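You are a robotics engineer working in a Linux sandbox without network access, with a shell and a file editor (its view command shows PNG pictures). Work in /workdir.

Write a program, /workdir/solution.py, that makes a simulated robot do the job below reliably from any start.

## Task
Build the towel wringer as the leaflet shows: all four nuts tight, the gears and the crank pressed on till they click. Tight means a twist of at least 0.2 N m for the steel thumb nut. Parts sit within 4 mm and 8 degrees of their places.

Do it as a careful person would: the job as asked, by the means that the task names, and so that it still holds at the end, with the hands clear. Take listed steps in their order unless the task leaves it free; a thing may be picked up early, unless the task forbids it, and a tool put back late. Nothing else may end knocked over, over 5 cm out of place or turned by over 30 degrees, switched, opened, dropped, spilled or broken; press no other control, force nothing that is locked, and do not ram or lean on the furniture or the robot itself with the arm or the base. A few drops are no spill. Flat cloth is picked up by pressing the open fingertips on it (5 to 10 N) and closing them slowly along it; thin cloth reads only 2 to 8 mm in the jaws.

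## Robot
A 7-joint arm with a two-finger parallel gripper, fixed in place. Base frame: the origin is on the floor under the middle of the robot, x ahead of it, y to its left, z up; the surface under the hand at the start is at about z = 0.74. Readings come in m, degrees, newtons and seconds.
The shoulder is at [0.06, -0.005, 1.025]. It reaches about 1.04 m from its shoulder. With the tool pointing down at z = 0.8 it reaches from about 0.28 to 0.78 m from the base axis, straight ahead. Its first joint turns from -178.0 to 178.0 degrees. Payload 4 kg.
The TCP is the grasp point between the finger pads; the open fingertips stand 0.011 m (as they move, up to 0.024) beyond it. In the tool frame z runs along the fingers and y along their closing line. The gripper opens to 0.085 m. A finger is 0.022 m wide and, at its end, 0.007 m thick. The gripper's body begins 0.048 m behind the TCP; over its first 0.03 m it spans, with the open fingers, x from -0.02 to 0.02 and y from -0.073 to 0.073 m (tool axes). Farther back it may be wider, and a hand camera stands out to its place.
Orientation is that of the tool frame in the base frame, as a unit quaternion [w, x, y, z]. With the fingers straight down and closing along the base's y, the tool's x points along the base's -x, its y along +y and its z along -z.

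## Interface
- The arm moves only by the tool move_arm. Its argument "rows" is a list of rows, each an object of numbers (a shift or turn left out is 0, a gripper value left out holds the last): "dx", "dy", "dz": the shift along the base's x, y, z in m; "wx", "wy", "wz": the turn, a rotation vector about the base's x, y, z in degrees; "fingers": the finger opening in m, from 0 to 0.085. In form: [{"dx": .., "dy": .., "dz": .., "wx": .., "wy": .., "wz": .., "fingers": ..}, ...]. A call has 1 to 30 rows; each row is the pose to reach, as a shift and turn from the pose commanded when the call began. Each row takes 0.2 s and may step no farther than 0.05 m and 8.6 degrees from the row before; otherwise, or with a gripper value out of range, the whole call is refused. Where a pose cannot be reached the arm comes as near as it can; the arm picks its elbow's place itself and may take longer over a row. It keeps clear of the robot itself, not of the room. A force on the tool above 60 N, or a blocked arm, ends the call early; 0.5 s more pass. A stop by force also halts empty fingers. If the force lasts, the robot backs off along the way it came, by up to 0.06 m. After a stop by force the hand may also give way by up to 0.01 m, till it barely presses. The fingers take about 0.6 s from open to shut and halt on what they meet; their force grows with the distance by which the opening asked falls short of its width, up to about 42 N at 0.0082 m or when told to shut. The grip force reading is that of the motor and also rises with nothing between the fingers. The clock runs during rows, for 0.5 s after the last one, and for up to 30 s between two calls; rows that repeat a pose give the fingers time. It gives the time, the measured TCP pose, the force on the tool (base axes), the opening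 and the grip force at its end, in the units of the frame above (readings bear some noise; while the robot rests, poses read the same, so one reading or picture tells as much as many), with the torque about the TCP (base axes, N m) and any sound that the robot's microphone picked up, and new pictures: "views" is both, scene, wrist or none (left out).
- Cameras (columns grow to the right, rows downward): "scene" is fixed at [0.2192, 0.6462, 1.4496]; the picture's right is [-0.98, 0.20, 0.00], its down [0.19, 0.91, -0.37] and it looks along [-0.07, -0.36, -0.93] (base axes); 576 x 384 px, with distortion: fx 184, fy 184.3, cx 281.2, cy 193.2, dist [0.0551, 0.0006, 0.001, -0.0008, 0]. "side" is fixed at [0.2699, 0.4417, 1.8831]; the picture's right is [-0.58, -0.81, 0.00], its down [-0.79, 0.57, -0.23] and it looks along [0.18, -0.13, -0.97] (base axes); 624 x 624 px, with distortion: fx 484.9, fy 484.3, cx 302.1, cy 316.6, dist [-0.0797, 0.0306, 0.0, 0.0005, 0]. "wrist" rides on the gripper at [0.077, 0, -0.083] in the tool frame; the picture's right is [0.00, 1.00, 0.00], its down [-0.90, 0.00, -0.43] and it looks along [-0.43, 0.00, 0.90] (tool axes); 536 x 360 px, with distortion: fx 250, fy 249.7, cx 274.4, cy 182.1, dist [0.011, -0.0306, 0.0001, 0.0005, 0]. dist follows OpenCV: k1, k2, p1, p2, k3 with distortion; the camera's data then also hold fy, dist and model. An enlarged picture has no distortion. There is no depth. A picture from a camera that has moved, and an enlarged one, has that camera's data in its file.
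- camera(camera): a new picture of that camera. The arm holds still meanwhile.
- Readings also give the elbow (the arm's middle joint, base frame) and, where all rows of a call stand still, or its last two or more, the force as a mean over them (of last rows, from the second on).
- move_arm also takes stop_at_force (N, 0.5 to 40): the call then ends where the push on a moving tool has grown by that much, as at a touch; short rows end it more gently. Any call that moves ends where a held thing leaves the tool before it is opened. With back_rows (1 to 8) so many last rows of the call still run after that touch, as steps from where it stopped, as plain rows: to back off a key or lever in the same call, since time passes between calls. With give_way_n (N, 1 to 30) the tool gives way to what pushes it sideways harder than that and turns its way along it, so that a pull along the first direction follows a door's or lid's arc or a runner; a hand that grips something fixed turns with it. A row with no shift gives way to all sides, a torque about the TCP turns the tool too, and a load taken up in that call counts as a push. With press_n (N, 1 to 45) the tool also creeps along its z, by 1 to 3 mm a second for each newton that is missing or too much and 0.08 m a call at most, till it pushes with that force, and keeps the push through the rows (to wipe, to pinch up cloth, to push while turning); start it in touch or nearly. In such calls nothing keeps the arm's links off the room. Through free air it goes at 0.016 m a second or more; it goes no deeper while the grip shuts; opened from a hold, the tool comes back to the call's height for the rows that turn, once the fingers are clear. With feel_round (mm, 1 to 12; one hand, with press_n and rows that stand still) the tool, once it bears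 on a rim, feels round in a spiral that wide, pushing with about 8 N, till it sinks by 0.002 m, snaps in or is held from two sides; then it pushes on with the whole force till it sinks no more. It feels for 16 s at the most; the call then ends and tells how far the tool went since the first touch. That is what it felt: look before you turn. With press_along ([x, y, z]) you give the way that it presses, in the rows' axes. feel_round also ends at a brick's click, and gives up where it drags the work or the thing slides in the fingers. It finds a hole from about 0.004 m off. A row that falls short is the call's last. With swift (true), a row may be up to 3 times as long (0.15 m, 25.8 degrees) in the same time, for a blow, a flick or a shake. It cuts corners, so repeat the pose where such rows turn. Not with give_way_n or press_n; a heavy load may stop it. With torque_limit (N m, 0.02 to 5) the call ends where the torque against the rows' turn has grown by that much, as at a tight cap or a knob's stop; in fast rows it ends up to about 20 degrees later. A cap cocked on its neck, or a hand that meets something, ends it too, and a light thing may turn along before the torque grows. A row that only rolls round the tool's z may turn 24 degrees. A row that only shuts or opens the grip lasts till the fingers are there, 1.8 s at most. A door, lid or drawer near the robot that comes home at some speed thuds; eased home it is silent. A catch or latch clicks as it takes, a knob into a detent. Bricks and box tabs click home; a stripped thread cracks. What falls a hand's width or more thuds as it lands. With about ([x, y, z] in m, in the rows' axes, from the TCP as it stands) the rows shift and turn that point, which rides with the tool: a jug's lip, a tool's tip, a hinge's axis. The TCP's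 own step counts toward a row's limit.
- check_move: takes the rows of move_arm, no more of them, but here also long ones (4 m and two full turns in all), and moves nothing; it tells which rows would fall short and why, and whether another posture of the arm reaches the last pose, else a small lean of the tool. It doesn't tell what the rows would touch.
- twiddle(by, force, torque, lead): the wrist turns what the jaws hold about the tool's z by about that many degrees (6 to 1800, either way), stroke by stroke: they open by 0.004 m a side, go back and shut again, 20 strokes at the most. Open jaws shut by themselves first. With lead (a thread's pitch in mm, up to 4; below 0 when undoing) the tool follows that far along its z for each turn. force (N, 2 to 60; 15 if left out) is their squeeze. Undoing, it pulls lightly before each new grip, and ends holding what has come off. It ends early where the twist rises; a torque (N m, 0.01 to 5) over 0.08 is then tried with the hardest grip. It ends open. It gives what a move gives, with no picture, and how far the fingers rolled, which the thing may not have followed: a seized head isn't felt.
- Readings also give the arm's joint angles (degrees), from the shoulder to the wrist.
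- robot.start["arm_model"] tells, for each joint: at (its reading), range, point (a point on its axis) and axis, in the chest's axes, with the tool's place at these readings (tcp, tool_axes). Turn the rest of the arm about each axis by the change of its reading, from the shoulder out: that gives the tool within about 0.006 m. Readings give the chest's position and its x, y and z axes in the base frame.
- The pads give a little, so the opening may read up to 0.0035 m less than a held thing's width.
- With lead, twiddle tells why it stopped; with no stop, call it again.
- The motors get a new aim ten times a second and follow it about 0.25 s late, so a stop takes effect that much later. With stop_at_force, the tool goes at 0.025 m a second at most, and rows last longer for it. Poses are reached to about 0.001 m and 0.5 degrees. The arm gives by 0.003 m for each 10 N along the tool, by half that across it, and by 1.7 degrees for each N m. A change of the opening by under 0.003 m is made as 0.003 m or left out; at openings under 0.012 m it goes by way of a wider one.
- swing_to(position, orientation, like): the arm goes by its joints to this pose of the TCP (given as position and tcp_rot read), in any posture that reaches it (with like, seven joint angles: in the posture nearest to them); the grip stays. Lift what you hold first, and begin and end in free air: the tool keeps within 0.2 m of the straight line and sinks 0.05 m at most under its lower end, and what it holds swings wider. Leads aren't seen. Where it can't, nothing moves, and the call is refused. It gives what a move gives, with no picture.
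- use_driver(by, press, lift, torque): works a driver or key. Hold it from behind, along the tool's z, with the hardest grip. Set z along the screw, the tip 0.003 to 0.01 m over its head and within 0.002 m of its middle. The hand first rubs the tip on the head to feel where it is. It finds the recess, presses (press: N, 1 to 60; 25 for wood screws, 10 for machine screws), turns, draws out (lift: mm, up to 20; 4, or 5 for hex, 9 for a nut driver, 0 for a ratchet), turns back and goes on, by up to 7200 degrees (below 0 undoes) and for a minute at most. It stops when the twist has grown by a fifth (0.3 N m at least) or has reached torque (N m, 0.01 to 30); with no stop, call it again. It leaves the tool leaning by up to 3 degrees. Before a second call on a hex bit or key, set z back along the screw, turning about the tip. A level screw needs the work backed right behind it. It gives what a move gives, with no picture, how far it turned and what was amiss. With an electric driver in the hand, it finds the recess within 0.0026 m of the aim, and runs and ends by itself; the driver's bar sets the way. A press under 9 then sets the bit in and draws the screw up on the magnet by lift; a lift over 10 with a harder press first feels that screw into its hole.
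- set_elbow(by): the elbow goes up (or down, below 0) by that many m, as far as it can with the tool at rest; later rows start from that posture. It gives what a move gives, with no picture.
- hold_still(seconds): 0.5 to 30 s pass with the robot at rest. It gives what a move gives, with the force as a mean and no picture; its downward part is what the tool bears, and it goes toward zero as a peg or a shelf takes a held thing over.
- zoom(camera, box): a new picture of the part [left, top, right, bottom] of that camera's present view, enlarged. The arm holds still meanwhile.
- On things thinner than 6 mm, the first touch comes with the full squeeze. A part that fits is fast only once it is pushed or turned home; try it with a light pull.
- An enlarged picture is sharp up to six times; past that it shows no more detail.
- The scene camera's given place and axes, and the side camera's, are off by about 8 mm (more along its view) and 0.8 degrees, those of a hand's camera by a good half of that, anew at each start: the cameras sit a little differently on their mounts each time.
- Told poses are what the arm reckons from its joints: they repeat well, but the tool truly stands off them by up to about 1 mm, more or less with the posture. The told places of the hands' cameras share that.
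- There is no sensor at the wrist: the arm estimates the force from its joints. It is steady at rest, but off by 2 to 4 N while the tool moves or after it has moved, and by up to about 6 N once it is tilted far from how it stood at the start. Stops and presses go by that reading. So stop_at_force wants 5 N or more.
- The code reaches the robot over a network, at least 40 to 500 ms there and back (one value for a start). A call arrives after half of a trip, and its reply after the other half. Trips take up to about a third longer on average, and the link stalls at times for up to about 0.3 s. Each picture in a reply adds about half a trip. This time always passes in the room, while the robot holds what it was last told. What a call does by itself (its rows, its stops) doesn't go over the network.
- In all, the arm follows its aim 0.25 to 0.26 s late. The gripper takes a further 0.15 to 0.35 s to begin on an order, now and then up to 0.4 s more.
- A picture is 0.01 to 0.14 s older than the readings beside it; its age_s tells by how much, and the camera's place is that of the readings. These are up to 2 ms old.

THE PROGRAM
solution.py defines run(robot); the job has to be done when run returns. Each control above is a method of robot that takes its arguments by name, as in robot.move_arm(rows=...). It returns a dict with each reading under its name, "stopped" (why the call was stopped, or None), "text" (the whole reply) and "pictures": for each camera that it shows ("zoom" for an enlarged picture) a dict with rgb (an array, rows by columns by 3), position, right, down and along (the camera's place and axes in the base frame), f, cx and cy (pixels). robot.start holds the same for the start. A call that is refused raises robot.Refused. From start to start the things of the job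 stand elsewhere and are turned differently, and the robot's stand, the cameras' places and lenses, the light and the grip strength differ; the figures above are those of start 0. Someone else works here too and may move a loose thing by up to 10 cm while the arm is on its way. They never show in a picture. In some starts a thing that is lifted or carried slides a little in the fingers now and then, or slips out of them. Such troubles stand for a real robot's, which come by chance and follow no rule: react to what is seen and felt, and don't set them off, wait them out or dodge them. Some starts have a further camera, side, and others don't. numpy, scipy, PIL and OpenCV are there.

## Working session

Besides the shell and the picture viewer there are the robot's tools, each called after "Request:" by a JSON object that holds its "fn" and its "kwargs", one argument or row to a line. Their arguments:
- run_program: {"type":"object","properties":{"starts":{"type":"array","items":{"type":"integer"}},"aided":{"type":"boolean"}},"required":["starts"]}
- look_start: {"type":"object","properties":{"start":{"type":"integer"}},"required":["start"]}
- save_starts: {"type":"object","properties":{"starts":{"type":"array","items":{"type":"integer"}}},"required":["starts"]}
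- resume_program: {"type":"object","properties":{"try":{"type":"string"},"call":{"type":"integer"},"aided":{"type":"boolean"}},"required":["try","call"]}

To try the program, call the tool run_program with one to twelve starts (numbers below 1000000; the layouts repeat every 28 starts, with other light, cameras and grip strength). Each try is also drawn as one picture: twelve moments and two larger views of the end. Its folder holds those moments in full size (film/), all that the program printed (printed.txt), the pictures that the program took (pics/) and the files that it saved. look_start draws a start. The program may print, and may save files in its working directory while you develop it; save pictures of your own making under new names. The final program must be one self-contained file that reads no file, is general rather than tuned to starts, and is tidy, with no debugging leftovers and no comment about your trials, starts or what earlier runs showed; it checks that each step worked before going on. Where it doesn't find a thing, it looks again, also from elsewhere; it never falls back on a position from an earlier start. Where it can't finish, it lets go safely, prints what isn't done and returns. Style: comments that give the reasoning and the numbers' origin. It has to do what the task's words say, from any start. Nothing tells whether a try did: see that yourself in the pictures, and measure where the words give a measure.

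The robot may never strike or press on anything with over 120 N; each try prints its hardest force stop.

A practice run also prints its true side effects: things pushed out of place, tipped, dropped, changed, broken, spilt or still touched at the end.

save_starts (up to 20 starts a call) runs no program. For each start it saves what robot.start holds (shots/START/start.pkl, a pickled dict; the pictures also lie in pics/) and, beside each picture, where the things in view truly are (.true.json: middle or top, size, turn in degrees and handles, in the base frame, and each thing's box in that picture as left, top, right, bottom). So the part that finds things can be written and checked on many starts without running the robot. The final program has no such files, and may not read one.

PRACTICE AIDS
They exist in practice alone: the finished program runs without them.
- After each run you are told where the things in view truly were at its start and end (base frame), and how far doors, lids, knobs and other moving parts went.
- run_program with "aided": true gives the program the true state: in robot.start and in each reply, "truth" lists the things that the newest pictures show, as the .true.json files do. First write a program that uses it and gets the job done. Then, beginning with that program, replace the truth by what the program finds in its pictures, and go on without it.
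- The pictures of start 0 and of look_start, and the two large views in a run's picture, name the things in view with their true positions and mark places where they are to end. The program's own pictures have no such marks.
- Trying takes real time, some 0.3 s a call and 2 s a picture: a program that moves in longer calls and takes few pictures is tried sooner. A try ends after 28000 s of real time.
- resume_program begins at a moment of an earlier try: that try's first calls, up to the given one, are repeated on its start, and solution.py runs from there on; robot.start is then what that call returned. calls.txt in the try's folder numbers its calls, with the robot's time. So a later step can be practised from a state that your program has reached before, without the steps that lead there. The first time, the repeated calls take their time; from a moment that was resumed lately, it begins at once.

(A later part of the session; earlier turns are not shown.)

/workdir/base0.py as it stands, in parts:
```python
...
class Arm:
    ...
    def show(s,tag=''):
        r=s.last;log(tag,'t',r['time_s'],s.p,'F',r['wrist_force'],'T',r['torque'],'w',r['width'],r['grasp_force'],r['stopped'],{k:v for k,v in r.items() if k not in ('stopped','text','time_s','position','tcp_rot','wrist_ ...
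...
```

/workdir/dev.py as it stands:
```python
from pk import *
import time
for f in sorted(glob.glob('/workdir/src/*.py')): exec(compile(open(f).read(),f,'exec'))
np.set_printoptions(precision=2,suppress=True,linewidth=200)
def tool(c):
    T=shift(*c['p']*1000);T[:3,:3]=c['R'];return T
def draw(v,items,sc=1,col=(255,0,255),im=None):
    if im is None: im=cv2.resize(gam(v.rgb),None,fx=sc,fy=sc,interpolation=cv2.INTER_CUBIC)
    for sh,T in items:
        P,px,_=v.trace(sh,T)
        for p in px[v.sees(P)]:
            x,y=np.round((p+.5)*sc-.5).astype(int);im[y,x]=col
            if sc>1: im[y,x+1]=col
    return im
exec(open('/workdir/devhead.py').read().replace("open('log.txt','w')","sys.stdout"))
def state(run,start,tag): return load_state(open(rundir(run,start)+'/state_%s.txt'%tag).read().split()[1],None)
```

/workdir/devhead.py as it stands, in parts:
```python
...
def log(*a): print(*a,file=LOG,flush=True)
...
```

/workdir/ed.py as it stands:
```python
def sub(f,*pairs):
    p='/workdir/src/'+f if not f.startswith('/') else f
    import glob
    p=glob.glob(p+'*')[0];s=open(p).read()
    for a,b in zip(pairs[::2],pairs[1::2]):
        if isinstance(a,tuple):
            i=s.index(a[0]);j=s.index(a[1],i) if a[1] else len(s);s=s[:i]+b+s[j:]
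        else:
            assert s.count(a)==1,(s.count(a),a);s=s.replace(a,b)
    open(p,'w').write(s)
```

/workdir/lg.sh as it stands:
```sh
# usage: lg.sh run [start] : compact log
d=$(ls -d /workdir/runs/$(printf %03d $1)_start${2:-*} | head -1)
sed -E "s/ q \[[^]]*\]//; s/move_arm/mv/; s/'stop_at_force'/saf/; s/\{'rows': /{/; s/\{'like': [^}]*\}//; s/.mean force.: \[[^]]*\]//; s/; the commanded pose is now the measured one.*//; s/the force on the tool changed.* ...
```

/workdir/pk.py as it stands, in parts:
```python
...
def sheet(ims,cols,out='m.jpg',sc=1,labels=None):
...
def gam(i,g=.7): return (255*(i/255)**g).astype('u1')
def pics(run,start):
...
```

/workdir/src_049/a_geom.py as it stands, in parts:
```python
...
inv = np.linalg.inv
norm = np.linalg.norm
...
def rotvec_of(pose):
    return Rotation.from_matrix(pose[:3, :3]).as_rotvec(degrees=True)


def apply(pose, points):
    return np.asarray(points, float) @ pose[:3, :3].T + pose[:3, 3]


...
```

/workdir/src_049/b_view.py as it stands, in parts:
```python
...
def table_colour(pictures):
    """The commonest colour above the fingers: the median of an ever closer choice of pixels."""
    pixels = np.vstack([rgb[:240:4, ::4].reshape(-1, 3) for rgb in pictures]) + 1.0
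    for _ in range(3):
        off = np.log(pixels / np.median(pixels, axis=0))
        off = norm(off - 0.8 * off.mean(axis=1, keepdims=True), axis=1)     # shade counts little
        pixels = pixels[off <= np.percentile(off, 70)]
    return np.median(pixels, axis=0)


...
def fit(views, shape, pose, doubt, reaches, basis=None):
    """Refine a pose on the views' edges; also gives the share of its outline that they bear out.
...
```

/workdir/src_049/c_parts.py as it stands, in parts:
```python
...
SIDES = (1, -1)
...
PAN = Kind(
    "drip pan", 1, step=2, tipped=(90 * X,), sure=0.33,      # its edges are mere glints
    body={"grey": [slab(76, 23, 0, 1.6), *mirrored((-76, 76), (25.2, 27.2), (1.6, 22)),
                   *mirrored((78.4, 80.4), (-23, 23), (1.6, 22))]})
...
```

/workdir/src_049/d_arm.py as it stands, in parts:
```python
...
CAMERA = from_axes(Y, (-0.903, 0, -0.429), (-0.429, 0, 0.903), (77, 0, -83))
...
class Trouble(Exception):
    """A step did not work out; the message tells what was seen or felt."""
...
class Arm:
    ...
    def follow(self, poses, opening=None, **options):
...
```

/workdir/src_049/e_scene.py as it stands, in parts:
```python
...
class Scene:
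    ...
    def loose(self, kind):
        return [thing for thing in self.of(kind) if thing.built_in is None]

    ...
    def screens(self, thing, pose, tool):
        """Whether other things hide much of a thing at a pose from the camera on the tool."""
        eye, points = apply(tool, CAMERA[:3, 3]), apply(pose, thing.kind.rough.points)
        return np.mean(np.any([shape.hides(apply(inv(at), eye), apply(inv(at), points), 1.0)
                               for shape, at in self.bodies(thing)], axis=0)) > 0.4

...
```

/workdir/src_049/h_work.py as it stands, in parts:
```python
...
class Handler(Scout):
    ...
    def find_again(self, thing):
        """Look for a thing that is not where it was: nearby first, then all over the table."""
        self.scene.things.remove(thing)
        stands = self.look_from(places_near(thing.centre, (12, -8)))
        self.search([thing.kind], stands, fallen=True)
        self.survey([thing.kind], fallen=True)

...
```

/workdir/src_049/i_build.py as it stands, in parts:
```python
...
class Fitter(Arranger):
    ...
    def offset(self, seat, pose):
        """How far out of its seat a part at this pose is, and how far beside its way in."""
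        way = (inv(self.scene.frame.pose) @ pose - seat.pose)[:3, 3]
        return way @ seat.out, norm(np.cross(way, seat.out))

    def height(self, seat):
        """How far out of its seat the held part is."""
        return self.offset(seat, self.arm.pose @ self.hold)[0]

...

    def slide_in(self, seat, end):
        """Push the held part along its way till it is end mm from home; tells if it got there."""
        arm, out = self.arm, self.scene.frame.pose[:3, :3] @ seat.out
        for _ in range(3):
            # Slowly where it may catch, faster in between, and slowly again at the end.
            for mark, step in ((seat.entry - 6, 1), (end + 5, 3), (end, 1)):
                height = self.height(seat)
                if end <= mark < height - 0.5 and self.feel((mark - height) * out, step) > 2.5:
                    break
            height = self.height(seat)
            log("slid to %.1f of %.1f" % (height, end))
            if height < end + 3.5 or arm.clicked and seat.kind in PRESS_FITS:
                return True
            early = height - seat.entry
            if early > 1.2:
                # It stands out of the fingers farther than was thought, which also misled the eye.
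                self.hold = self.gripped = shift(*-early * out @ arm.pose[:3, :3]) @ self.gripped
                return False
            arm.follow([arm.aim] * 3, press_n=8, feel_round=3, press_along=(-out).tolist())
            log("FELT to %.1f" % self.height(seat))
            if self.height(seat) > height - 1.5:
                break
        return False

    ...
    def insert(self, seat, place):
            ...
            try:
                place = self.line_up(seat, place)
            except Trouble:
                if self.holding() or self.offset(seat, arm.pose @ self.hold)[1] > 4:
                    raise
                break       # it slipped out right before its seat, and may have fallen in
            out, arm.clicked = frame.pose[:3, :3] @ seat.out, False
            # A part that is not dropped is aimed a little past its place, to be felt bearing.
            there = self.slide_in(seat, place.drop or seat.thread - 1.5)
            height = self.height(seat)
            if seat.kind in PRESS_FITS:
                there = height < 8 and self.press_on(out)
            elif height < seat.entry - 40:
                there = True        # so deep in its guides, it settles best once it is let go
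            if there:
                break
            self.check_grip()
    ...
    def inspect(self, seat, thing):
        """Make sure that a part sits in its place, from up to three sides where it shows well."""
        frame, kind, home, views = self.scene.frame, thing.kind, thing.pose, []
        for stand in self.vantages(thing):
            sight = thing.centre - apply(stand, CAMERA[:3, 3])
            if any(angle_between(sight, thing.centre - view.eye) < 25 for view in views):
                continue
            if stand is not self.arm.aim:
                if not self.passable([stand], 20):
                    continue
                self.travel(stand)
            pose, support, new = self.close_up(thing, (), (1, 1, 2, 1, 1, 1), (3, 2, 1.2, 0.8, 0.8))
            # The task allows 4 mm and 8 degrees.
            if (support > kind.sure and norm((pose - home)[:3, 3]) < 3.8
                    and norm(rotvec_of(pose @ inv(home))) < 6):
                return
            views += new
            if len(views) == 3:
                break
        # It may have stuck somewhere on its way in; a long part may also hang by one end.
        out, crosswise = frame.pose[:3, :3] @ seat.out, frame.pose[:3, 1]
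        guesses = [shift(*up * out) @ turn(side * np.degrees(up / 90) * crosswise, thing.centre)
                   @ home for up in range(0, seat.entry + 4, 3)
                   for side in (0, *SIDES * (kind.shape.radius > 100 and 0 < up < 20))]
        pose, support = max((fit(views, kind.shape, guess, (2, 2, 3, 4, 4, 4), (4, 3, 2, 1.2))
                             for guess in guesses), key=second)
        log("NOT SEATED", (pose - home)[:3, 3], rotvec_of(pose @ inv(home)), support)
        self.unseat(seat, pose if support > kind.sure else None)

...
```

View /workdir/m.jpg

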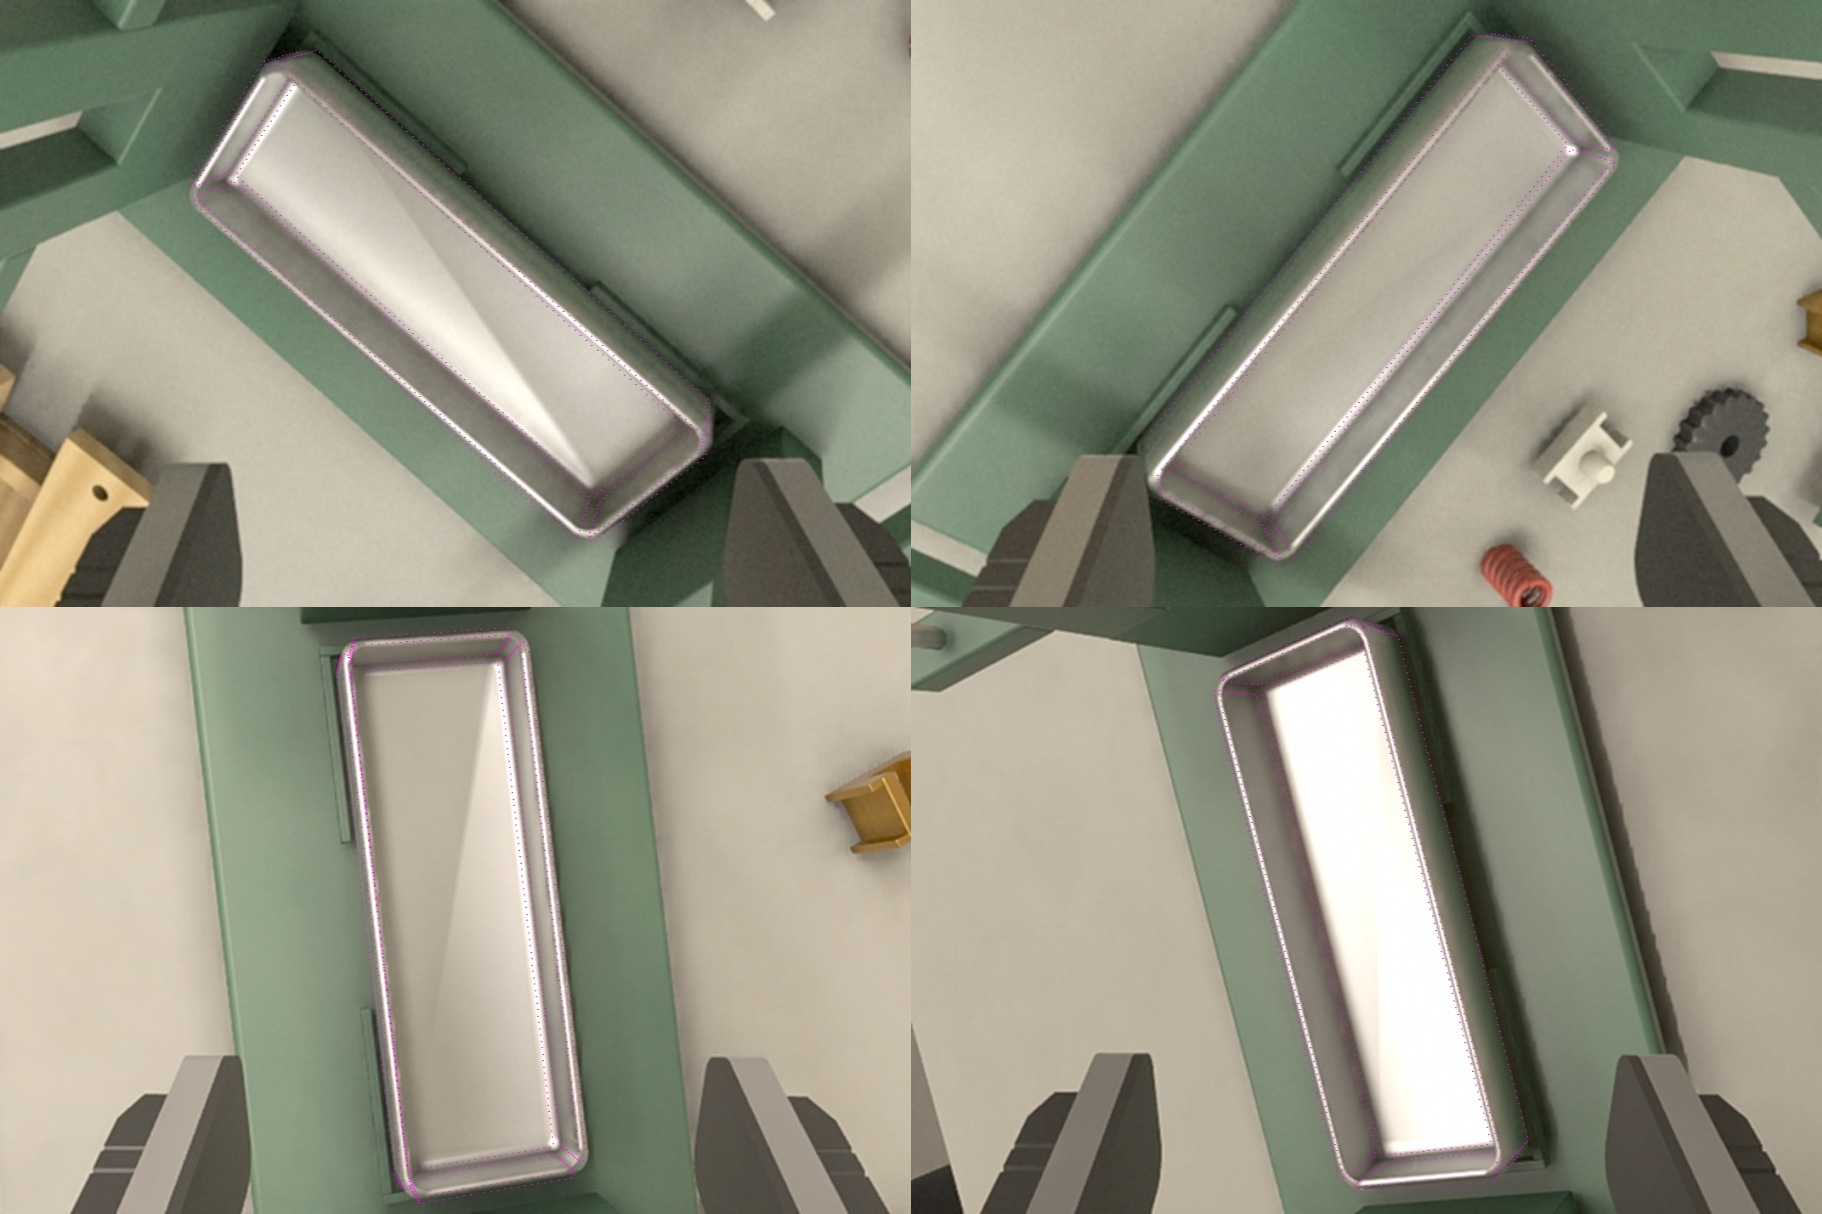

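```bash
cd /workdir && python - <<'E'
from ed import sub
sub('i_','''    def slide_in(self, seat, end):
        """Push the held part along its way till it is end mm from home; tells if it got there."""
''','''    def slide_in(self, seat, end, spiral):
        """Push the held part along its way till it is end mm from home; tells if it got there.

        Where it catches, it is felt in along a spiral of so many mm.
        """
''',
'''            arm.follow([arm.aim] * 3, press_n=8, feel_round=3, press_along=(-out).tolist())
''','''            sank = arm.follow([arm.aim] * 3, press_n=8, feel_round=spiral,
                              press_along=(-out).tolist())
''',
'if self.height(seat) > height - 1.5:','if not sank or self.height(seat) > height - 1.5:',
'''        for _ in range(3):
            try:
                place = self.line_up''','''        for spiral in (3, 5, 5):
            try:
                place = self.line_up''',
'place.drop or seat.thread - 1.5)','place.drop or seat.thread - 1.5, spiral)',
'''                    and norm(rotvec_of(pose @ inv(home))) < 6):''','''                    and norm(rotvec_of(pose @ inv(home))) < 6 and kind is not PAN):''',
'''        # It may have stuck somewhere on''','''        if kind is PAN:
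            # On the ridge round its place it stands just 3 mm high, which one view does not show.
            pose, support = fit(views, kind.shape, home, (3, 3, 3, 0.5, 1, 1), (5, 3, 2, 1.2, 0.8))
            log("pan at", (inv(home) @ pose)[:3, 3], support)
            if support > kind.sure and self.offset(seat, pose)[0] < 1.3:
                return
        # It may have stuck somewhere on''',
'*SIDES * (kind.shape.radius > 100 and 0 < up < 20))]','*SIDES * int(not kind.small and 0 < up < 20))]')
E
W=170 sh lg.sh 50 123 | sed -n '1140,1246p' | cut -c1-150
```

```text
 #728 mv {1} t 1963.3 [673.8 189.8 985.5] F [-0.7, 1.0, -0.9] w 58.0 0.0 {}
route 1 249.99999999999966
 #729 mv {2} t 1964.8 [674.8 190. 990.3] F [-0.7, 0.6, -0.7] w 58.0 0.0 
 #730 swing_to t 1968.5 [634. 20.3 990.1] F [-1.1, 2.2, -0.9] w 58.0 0.0 
 #731 mv {13, saf: 15} t 1976.4 [632.5 21.1 819.6] F [-0.5, 0.3, 1.9] w 58.0 0.0 
 #732 zoom pic 199
close_up gear [639.24 35.9 740.03] [ 0.2 0.37 -0. ] [0. 0. 0.] 0.49 0.92
 #733 mv {3, saf: 15} t 1978.8 [635.4 26.4 800.5] F [-0.3, -0.3, 0.3] w 58.0 0.1 
 #734 mv {10, saf: 7} t 1981.7 [638. 34.8 766.4] F [-0.4, 2.0, 1.5] w 58.0 0.1 
feel [ 3.1 8.51 -33.81] left -0.1
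 #735 zoom pic 200
close_up gear [639.24 35.9 740.03] [0. 0. 0.] [-0. 0. 0.] 0.00 0.30
 #736 mv {5, saf: 15} t 1985.5 [633.6 21.6 819.3] F [0.2, 1.3, -1.4] w 58.0 0.1 
route 1 130.0000000000001
 #737 mv {4} t 1987.2 [633.8 20.8 869.9] F [0.0, 1.8, -0.2] w 58.0 0.1 
 #738 swing_to t 1992.6 [ 567.3 141.5 1074.5] F [0.2, 1.2, -0.8] w 58.0 0.0 
 #739 mv {1} t 1994.2 [ 567.4 141.4 1074.4] F [0.4, 1.4, -0.9] w 85.2 0.0 {}
 #740 camera pic 201
 #741 mv {8} t 1997.3 [ 584.1 -40.8 1073.8] F [-0.4, 0.1, 1.9] w 85.2 0.1 
 #742 camera pic 202
candidate gear 0.65 [639.1 36.23 745.03]
 #743 zoom pic 203
close_up gear [639.11 35.5 740.03] [ 0.01 -0.74 -0. ] [ 0. -0. 0.] 0.51 0.96
 #744 mv {8} t 2001.7 [ 567.2 141.7 1073.7] F [-1.5, 0.0, -0.3] w 85.2 0.0 
 #745 zoom pic 204
close_up gear [639.01 35.39 740.03] [-0.1 -0.11 0. ] [ 0. -0. -0.] 0.49 0.97
lie [0.49 0.49 0.49 0.49 0.49 0.49 0.49 0.49] 0.43999798656222266 [ -0. -0. -1. 750.03]
chamfer 0.08101878744550646
TROUBLE it was no longer where it had been seen
take gear 2.2 [639.01 35.4 745.03] [ 0. -1.7 26.28] [ 0. 0.26 -0.97] 14.0 0
 #746 mv {1} t 2010.9 [ 567.2 141.3 1074. ] F [-1.1, 0.2, -0.2] w 58.0 0.1 {}
route 1 334.50040195405506
 #747 swing_to t 2016.4 [634. 20.6 870.2] F [-0.2, 0.5, 1.8] w 58.0 0.1 
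 #748 mv {5, saf: 15} t 2019.5 [632.8 20.9 819.2] F [0.0, 1.3, 2.0] w 58.0 0.1 
 #749 zoom pic 205
close_up gear [639.25 35.7 740.03] [ 0.25 0.3 -0. ] [-0. 0. 0.] 0.49 0.92
 #750 mv {3, saf: 15} t 2021.9 [635. 25.5 799.7] F [0.2, 1.5, 0.7] w 58.0 0.0 
 #751 mv {10, saf: 7} t 2024.8 [638.3 34.3 766. ] F [-0.1, 0.6, 1.6] w 58.0 0.0 
feel [ 3.1 8.51 -33.81] left -0.2
 #752 zoom pic 206
close_up gear [639.25 35.7 740.03] [0. 0. 0.] [-0. -0. 0.] 0.00 0.30
 #753 mv {5, saf: 15} t 2028.5 [633.7 21.2 819.7] F [0.0, 2.1, -2.0] w 58.0 0.0 
route 1 129.9999999999999
 #754 mv {4} t 2030.3 [633.8 20.9 870.9] F [0.0, 0.6, -1.0] w 58.0 0.0 
 #755 swing_to t 2035.7 [ 567.4 141. 1074.1] F [-0.4, 0.8, -1.1] w 58.0 0.0 
 #756 mv {1} t 2037.1 [ 567.6 140.9 1074.3] F [-0.5, 1.0, -1.2] w 85.2 0.0 {}
 #757 camera pic 207
 #758 mv {8} t 2040.0 [ 584.3 -40.9 1074.6] F [-1.3, 1.4, 0.9] w 85.2 0.1 
 #759 camera pic 208
candidate gear 0.64 [638.75 36.25 745.03]
 #760 zoom pic 209
close_up gear [638.86 35.45 740.03] [ 0.11 -0.81 0. ] [ 0. -0. 0.] 0.51 0.96
 #761 mv {8} t 2044.4 [ 567.2 141.5 1075.1] F [-0.2, 0.0, 0.1] w 85.2 0.0 
 #762 zoom pic 210
close_up gear [638.86 35.41 740.03] [-0. -0.04 0. ] [ 0. 0. -0.] 0.51 0.97
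lie [0.51 0.51 0.51 0.51 0.51 0.51 0.51 0.51] 0.45854551356261225 [ -0. 0. 1. 740.03]
chamfer 0.06532294029298467
TROUBLE it was no longer where it had been seen
take gear 2.2 [638.86 35.41 745.03] [ 0. -1.7 26.28] [ 0. 0.26 -0.97] 14.0 0
 #763 mv {1} t 2053.7 [ 567.1 141. 1075. ] F [-0.2, 0.0, 0.3] w 58.0 0.1 {}
route 1 334.39748056198766
 #764 swing_to t 2059.3 [633.2 20.4 869.8] F [0.2, 1.6, 0.5] w 58.0 0.0 
 #765 mv {5, saf: 15} t 2062.3 [633.3 20.9 819.6] F [0.2, 0.6, 0.9] w 58.0 0.1 
 #766 zoom pic 211
close_up gear [639.31 35.71 740.03] [0.45 0.29 0. ] [-0. -0. -0.] 0.49 0.92
 #767 mv {3, saf: 15} t 2064.8 [635.7 26.1 800.1] F [0.6, 1.1, 0.6] w 58.0 0.1 
 #768 mv {10, saf: 7} t 2067.7 [638.2 34.7 766.8] F [-0.2, 1.0, 1.1] w 58.0 0.1 
feel [ 3.1 8.51 -33.81] left 0.4
 #769 zoom pic 212
close_up gear [639.31 35.71 740.03] [0. 0. 0.] [ 0. -0. 0.] 0.00 0.30
 #770 mv {5, saf: 15} t 2071.5 [633.9 21.4 819.7] F [0.3, 1.7, -1.8] w 58.0 0.1 
route 1 129.99999999999977
 #771 mv {4} t 2073.2 [633.5 21.9 870.9] F [0.8, 0.7, -1.3] w 58.0 0.0 
 #772 swing_to t 2078.6 [ 567.1 140.8 1074.3] F [-0.5, -0.6, -1.6] w 58.0 0.2 
 #773 mv {1} t 2080.0 [ 567.1 140.7 1074.2] F [-0.7, -0.5, -1.4] w 85.2 0.0 {}
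 #774 camera pic 213
 #775 mv {8} t 2083.0 [ 584.7 -40.8 1073.8] F [-0.8, 1.7, 0.5] w 85.2 0.0 
 #776 camera pic 214
candidate gear 0.68 [280.79 112.69 761.53]
 #777 mv {8} t 2086.9 [ 567.1 141.3 1074.3] F [-1.5, 0.7, -0.3] w 85.2 0.0 
 #778 zoom pic 215
close_up gear [280.5 108.72 761.53] [-0.87 1. 0. ] [-0. -0. 0.14] 0.64 1.00
 #779 mv {8} t 2089.9 [ 585. -40.9 1073.7] F [-1.2, 1.9, 0.5] w 85.2 0.1 
 #780 zoom pic 216
close_up gear [279.57 108.61 761.53] [-0.93 -0.11 -0. ] [-0. -0. 0.01] 0.59 1.00
route 1 333.89718875547703
 #781 swing_to t 2093.4 [ 407.8 306.9 1085.6] F [0.9, -0.2, 0.8] w 85.2 0.1 
 #782 camera pic 217
 #783 zoom pic 218
close_up gear [279.64 108.62 761.53] [0.07 0.01 0. ] [-0. -0. -0.] 0.21 0.37
 #784 mv {9} t 2097.2 [ 510.6 107.3 1086.1] F [-1.1, 0.9, 0.6] w 85.2 0.0 
 #785 camera pic 219
 #786 zoom pic 220
close_up gear [280.93 105.68 761.53] [ 1.3 -2.94 -0. ] [-0. -0. -2.51] 0.26 0.24
lie [0.25 0.25 0.21 0.09 0.09 0.09 0.09 0.07] 0.20746011132815523 [ -1. 0. 0. 761.53]
chamfer 0.3261109295176722
candidate gear 0.65 [638.89 36.13 745.03]
 #787 mv {7} t 2104.8 [ 584.3 -41.5 1074. ] F [-1.5, 1.7, 1.1] w 85.2 0.1 
 #788 zoom pic 221
close_up gear [639.04 35.74 740.03] [ 0.14 -0.39 0. ] [ 0. -0. 0.] 0.52 0.96
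 #789 mv {8} t 2107.8 [ 567.5 141. 1074.2] F [0.0, 0.0, -0.5] w 85.2 0.1 
 #790 zoom pic 222
close_up gear [638.92 35.7 740.03] [-0.11 -0.05 0. ] [ 0. -0. -0.] 0.52 0.97
lie [0.52 0.52 0.52 0.52 0.52 0.52 0.52 0.52] 0.47105849814316364 [ -0. -0. -1. 750.03]
chamfer 0.06705003032816813
TROUBLE it was no longer where it had been seen
take gear 2.2 [638.92 35.7 745.03] [ 0. 1.7 26.28] [ 0. -0.26 -0.97] 14.0 0
```

```bash
cd /workdir && grep -n "chamfer\|close_up gear" runs/050_start123/log.txt | head -6; sed -n 1136,1139p runs/050_start123/log.txt | cut -c1-200; for d in runs/048_* runs/050_*; do echo $d $(grep chamfer $d/log.txt | awk '{printf "%.2f ",$2}'); done; cat > t.py <<'E'
exec(open('dev.py').read())
import re
L=open('runs/050_start123/log.txt').read().split('\n')
ids=[int(L[i-2].split()[-1]) for i,l in enumerate(L[:160]) if l.startswith('chamfer')]
P=pics(50,123)
ids+=[199,200,203,204]
sheet([gam(P[i]['rgb'],.55) for i in ids],3,labels=ids)
E
python t.py
```

```text
89:close_up gear [ 379.62 -210.97  740.03] [-0.5   0.27 -0.  ] [0.   0.   0.01] 0.55 0.97
90:chamfer 0.04839808427910872
95:close_up gear [639.04  35.52 740.03] [ 0.12  0.07 -0.  ] [ 0. -0.  0.] 0.55 1.00
96:chamfer 0.04246159860489074
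1146:close_up gear [639.24  35.9  740.03] [ 0.2   0.37 -0.  ] [0. 0. 0.] 0.49 0.92
1151:close_up gear [639.24  35.9  740.03] [0. 0. 0.] [-0.  0.  0.] 0.00 0.30
nut at [ 0.05 -0.03 -0.56] 0.7675950062643209
  #727 move_arm {'rows': 3, 'stop_at_force': 15} t 1959.3 [673.7 189.9 985.6] F [-0.7, 1.0, -0.9] w 36.0 0.0 q [5, 56, -45, 37, 36, 95, 76]  
== checkpoint s15 call 727 real 2152
take gear 2.2 [639.04  35.52 745.03] [ 0.   -1.7  26.28] [ 0.    0.26 -0.97] 14.0 0
runs/048_start152 0.06 0.05
runs/048_start153 0.07 0.08
runs/048_start154 0.06 0.07
runs/048_start155 0.05 0.03
runs/048_start156 0.06 0.07 0.06
runs/048_start157 0.06 0.05
runs/048_start158 0.05 0.08
runs/048_start159 0.06 0.04
runs/048_start160 0.04 0.06
runs/048_start161 0.05 0.06 0.06
runs/048_start162 0.06 0.07
runs/048_start163 0.05 0.05
runs/050_start123 0.05 0.04 0.08 0.07 0.33 0.07 0.04 0.08 0.06 0.04 0.07 0.07 0.04 0.07
runs/050_start124 0.04 0.05
runs/050_start125 0.06 0.07
runs/050_start126 0.05 0.06
runs/050_start127 0.06 0.06
runs/050_start128 0.08 0.07
runs/050_start129 0.06 0.07
runs/050_start133 0.07 0.05
runs/050_start136 0.07 0.07
runs/050_start137 0.06 0.06
runs/050_start138 0.06 0.07
runs/050_start139 0.05 0.05 0.11
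```

View /workdir/m.jpg

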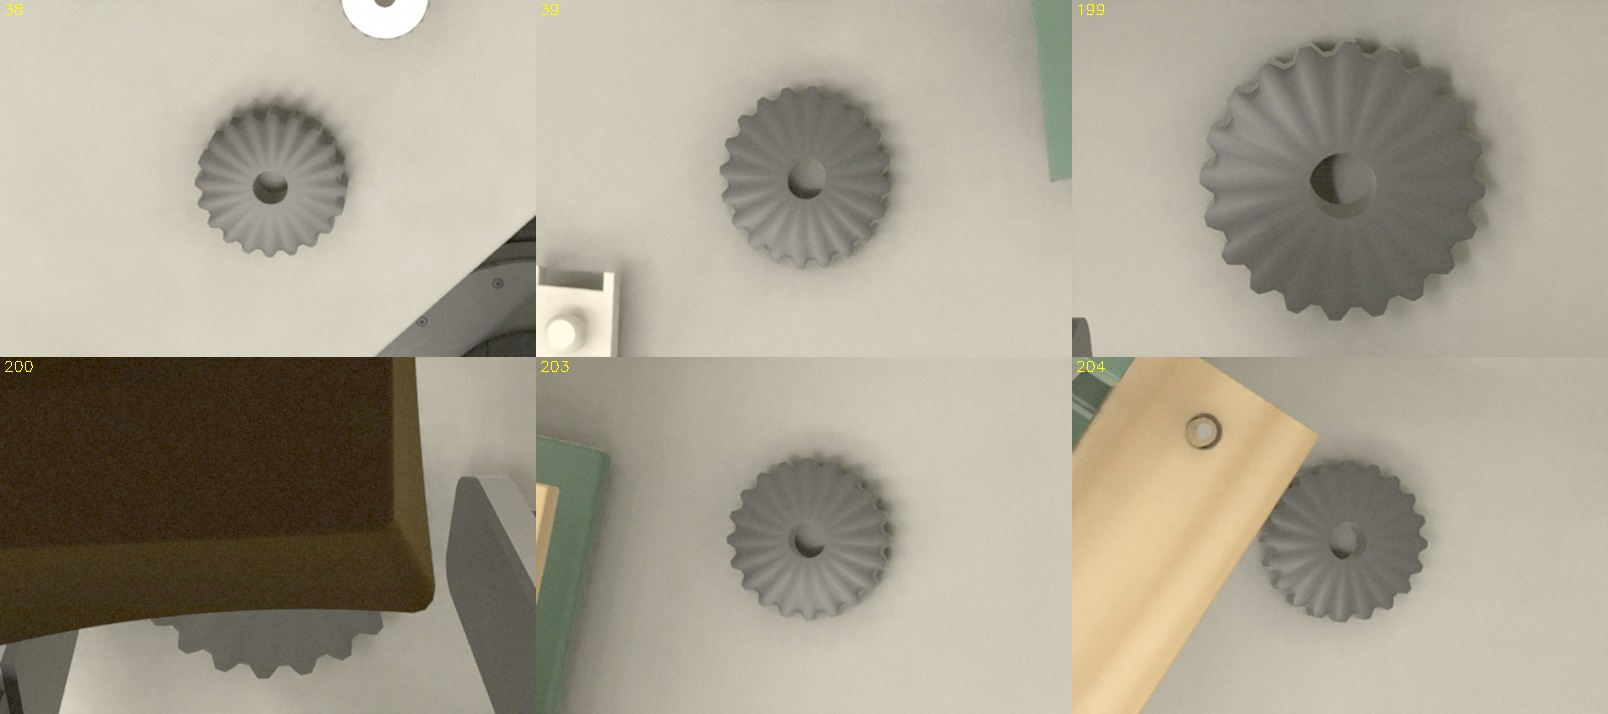

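```bash
cd /workdir && python - <<'E'
from ed import sub
sub('e_','''    def screens(self, thing, pose, tool):
        """Whether other things hide much of a thing at a pose from the camera on the tool."""
        eye, points = apply(tool, CAMERA[:3, 3]), apply(pose, thing.kind.rough.points)
''','''    def screens(self, thing, pose, tool, camera=CAMERA):
        """Whether other things hide much of a thing at a pose from the camera on the tool."""
        eye, points = apply(tool, camera[:3, 3]), apply(pose, thing.kind.rough.points)
''')
sub('h_','if self.scene.screens(thing, thing.pose, arm.pose):','if self.screened(thing, thing.pose):',
'self.scene.screens(thing, tool @ self.hold, tool):','self.screened(thing, tool @ self.hold):',
'''                self.find_again(thing)
                raise Trouble("it was no''','''                self.find_again(thing)
                for other in self.scene.loose(thing.kind):
                    if norm(other.centre - thing.centre) < 3:       # it only shows badly from here
                        other.barred = thing.barred + [thing.pose @ pick.tool]
                raise Trouble("it was no''',
'''    def check_place(self, thing):''','''    def screened(self, thing, pose):
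        return self.scene.screens(thing, pose, self.arm.pose, self.camera @ self.mount)

    def check_place(self, thing):''')
sub('e_','# tool poses on the way to which the hand met something','# tool poses at which the hand failed to get at it')
E
W=170 sh lg.sh 50 133 | sed -n '1088,1226p' | cut -c1-140 | grep -v "^ #.*\(mv\|swing\)\|^route" 
```

```text
 #699 zoom pic 185
hold [-0.3 -0.1 0.1] [-0. -0. -0.] 0.49 [-0.9 0. 3.8] [-0. 5.9 -0. ] 0.38
 #704 zoom pic 186
hold [-0.1 -0.1 -0.3] [ 0. 0. -0.] 0.52 [ 0.1 -0.2 -0. ] [ 0. 10.5 0. ] 0.38
frame [ 0.28 -0.6 ] [0.] 0.50 51
 #706 zoom pic 187
hold [-0. 0.1 -0.1] [ 0. 0. -0.] 0.47 [-0.1 -0. -0.3] [0. 8. 0.] 0.38
frame [-0.18 0.36] [0.01] 0.62 48
feel [-6.35 6.24 -0. ] left -0.1
feel [-1.73 1.7 -0. ] left 0.2
feel [-3.84 3.77 -0. ] left 1.6
slid to -0.2 of -1.5
 #714 zoom pic 188
close_up gear [408.66 360.51 866.29] [ 0.1 0.28 -0.42] [ 0.12 0.12 -0.11] 0.40 0.43
== checkpoint s17 call 714 real 2108
stopover [518.62 173.95 751.21]
take crank 2.9 [523.34 245.36 750.93] [61. 20.22 30. ] [ 0. -1. -0.] 14.0 0
 #720 zoom pic 189
close_up crank [523.33 285.96 751.77] [ 0.29 -0.21 -0.06] [ 0.01 1.12 -0.22] 0.58 0.81
feel [ -1.62 0.78 -34.95] left -0.1
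 #723 zoom pic 190
close_up crank [523.18 285.89 751.69] [-0.15 -0.06 -0.08] [-0.42 0.75 0.16] 0.56 0.67
gripped crank 18.700000000000003 [-0.33 -0.11 -0.04]
feel [0. 0. 8.] left 0.3
 #727 zoom pic 191
hold [-0.3 -0.1 -0. ] [-0. 0.3 -0. ] 0.57 [-0.5 -0.2 5.9] [ 0.1 6.8 -0.1] 0.35
feel [ -0. -0. -10.5] left 1.0
 #733 zoom pic 192
close_up crank [519.4 174.92 751.98] [0.79 0.97 0.77] [ 0.71 2.03 -0.28] 0.56 0.86
stopover [518.62 173.95 751.21]
take crank 2.9 [531.6 135.97 751.06] [61. 20.22 30. ] [ 0. -1. -0.] 14.0 0
 #736 zoom pic 193
close_up crank [519.39 174.68 751.95] [-0.02 -0.24 -0.03] [ 0.05 0.62 -0.17] 0.58 0.83
feel [ -1.62 0.47 -34.96] left -0.3
 #739 zoom pic 194
close_up crank [519.24 174.57 752.05] [-0.15 -0.11 0.11] [-0.24 -0.15 0.18] 0.60 0.82
gripped crank 18.700000000000003 [-0.17 0.08 -0.64]
feel [0. 0. 8.] left 0.0
 #743 zoom pic 195
hold [-0.2 -0.2 -0. ] [-0.1 -0. 0.2] 0.59 [ 0. -0. 0.] [ -0. -22.9 0. ] 0.40
feel [ -0. -0. -10.5] left 1.3
 #749 zoom pic 196
close_up crank [519.21 174.29 751.81] [0.6 0.34 0.6 ] [ 0.65 2. -0.41] 0.57 0.85
stopover [518.62 173.95 751.21]
take crank 2.9 [531.32 135.32 750.94] [61. 20.22 30. ] [ 0. -1. -0.] 14.0 0
 #752 zoom pic 197
close_up crank [519.34 174.11 751.99] [ 0.13 -0.18 0.18] [ 0.14 0.58 -0.16] 0.60 0.85
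feel [ -1.57 0.49 -34.96] left 0.0
 #755 zoom pic 198
close_up crank [519.42 174.11 751.88] [ 0.08 0. -0.12] [-0.31 0.04 0.15] 0.60 0.82
gripped crank 18.700000000000003 [0.1 0.28 0.15]
feel [0. 0. 8.] left -0.5
 #759 zoom pic 199
hold [0. 0.2 0. ] [-0.1 -0.1 -0. ] 0.59 [0.2 0.1 0. ] [ 0. -22.9 -0.1] 0.42
feel [ -0. -0. -10.5] left 0.8
 #765 zoom pic 200
close_up crank [518.6 174.34 752.08] [-0.01 0.39 0.88] [ 0.8 1.94 -0.48] 0.57 0.86
stopover [518.62 173.95 751.21]
take crank 2.9 [530.66 135.35 751.13] [61. 20.22 30. ] [ 0. -1. -0.] 14.0 0
 #768 zoom pic 201
close_up crank [518.86 174.32 752.13] [ 0.26 -0.01 0.04] [ 0.01 0.62 -0.15] 0.59 0.83
feel [ -1.56 0.5 -34.96] left -0.2
 #771 zoom pic 202
close_up crank [518.74 174.35 751.98] [-0.13 0.03 -0.14] [-0.22 0.15 0.07] 0.61 0.84
gripped crank 18.700000000000003 [-0.1 0.11 -0.28]
feel [0. 0. 8.] left 0.2
 #775 zoom pic 203
hold [0.2 0.1 0. ] [-0.2 -0.1 0.1] 0.58 [ 0.3 -0. 0. ] [ 0. -23. 0.] 0.42
feel [ -0. -0. -10.5] left 0.9
 #781 zoom pic 204
close_up crank [518.96 174.03 752.11] [0.34 0.08 0.9 ] [ 0.83 2.28 -0.16] 0.58 0.87
TROUBLE the hand can't get a fitting grip on it
stopover [518.62 173.95 751.21]
take crank 2.9 [531.23 135.11 751.06] [61. 20.22 30. ] [ 0. -1. -0.] 14.0 0
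```

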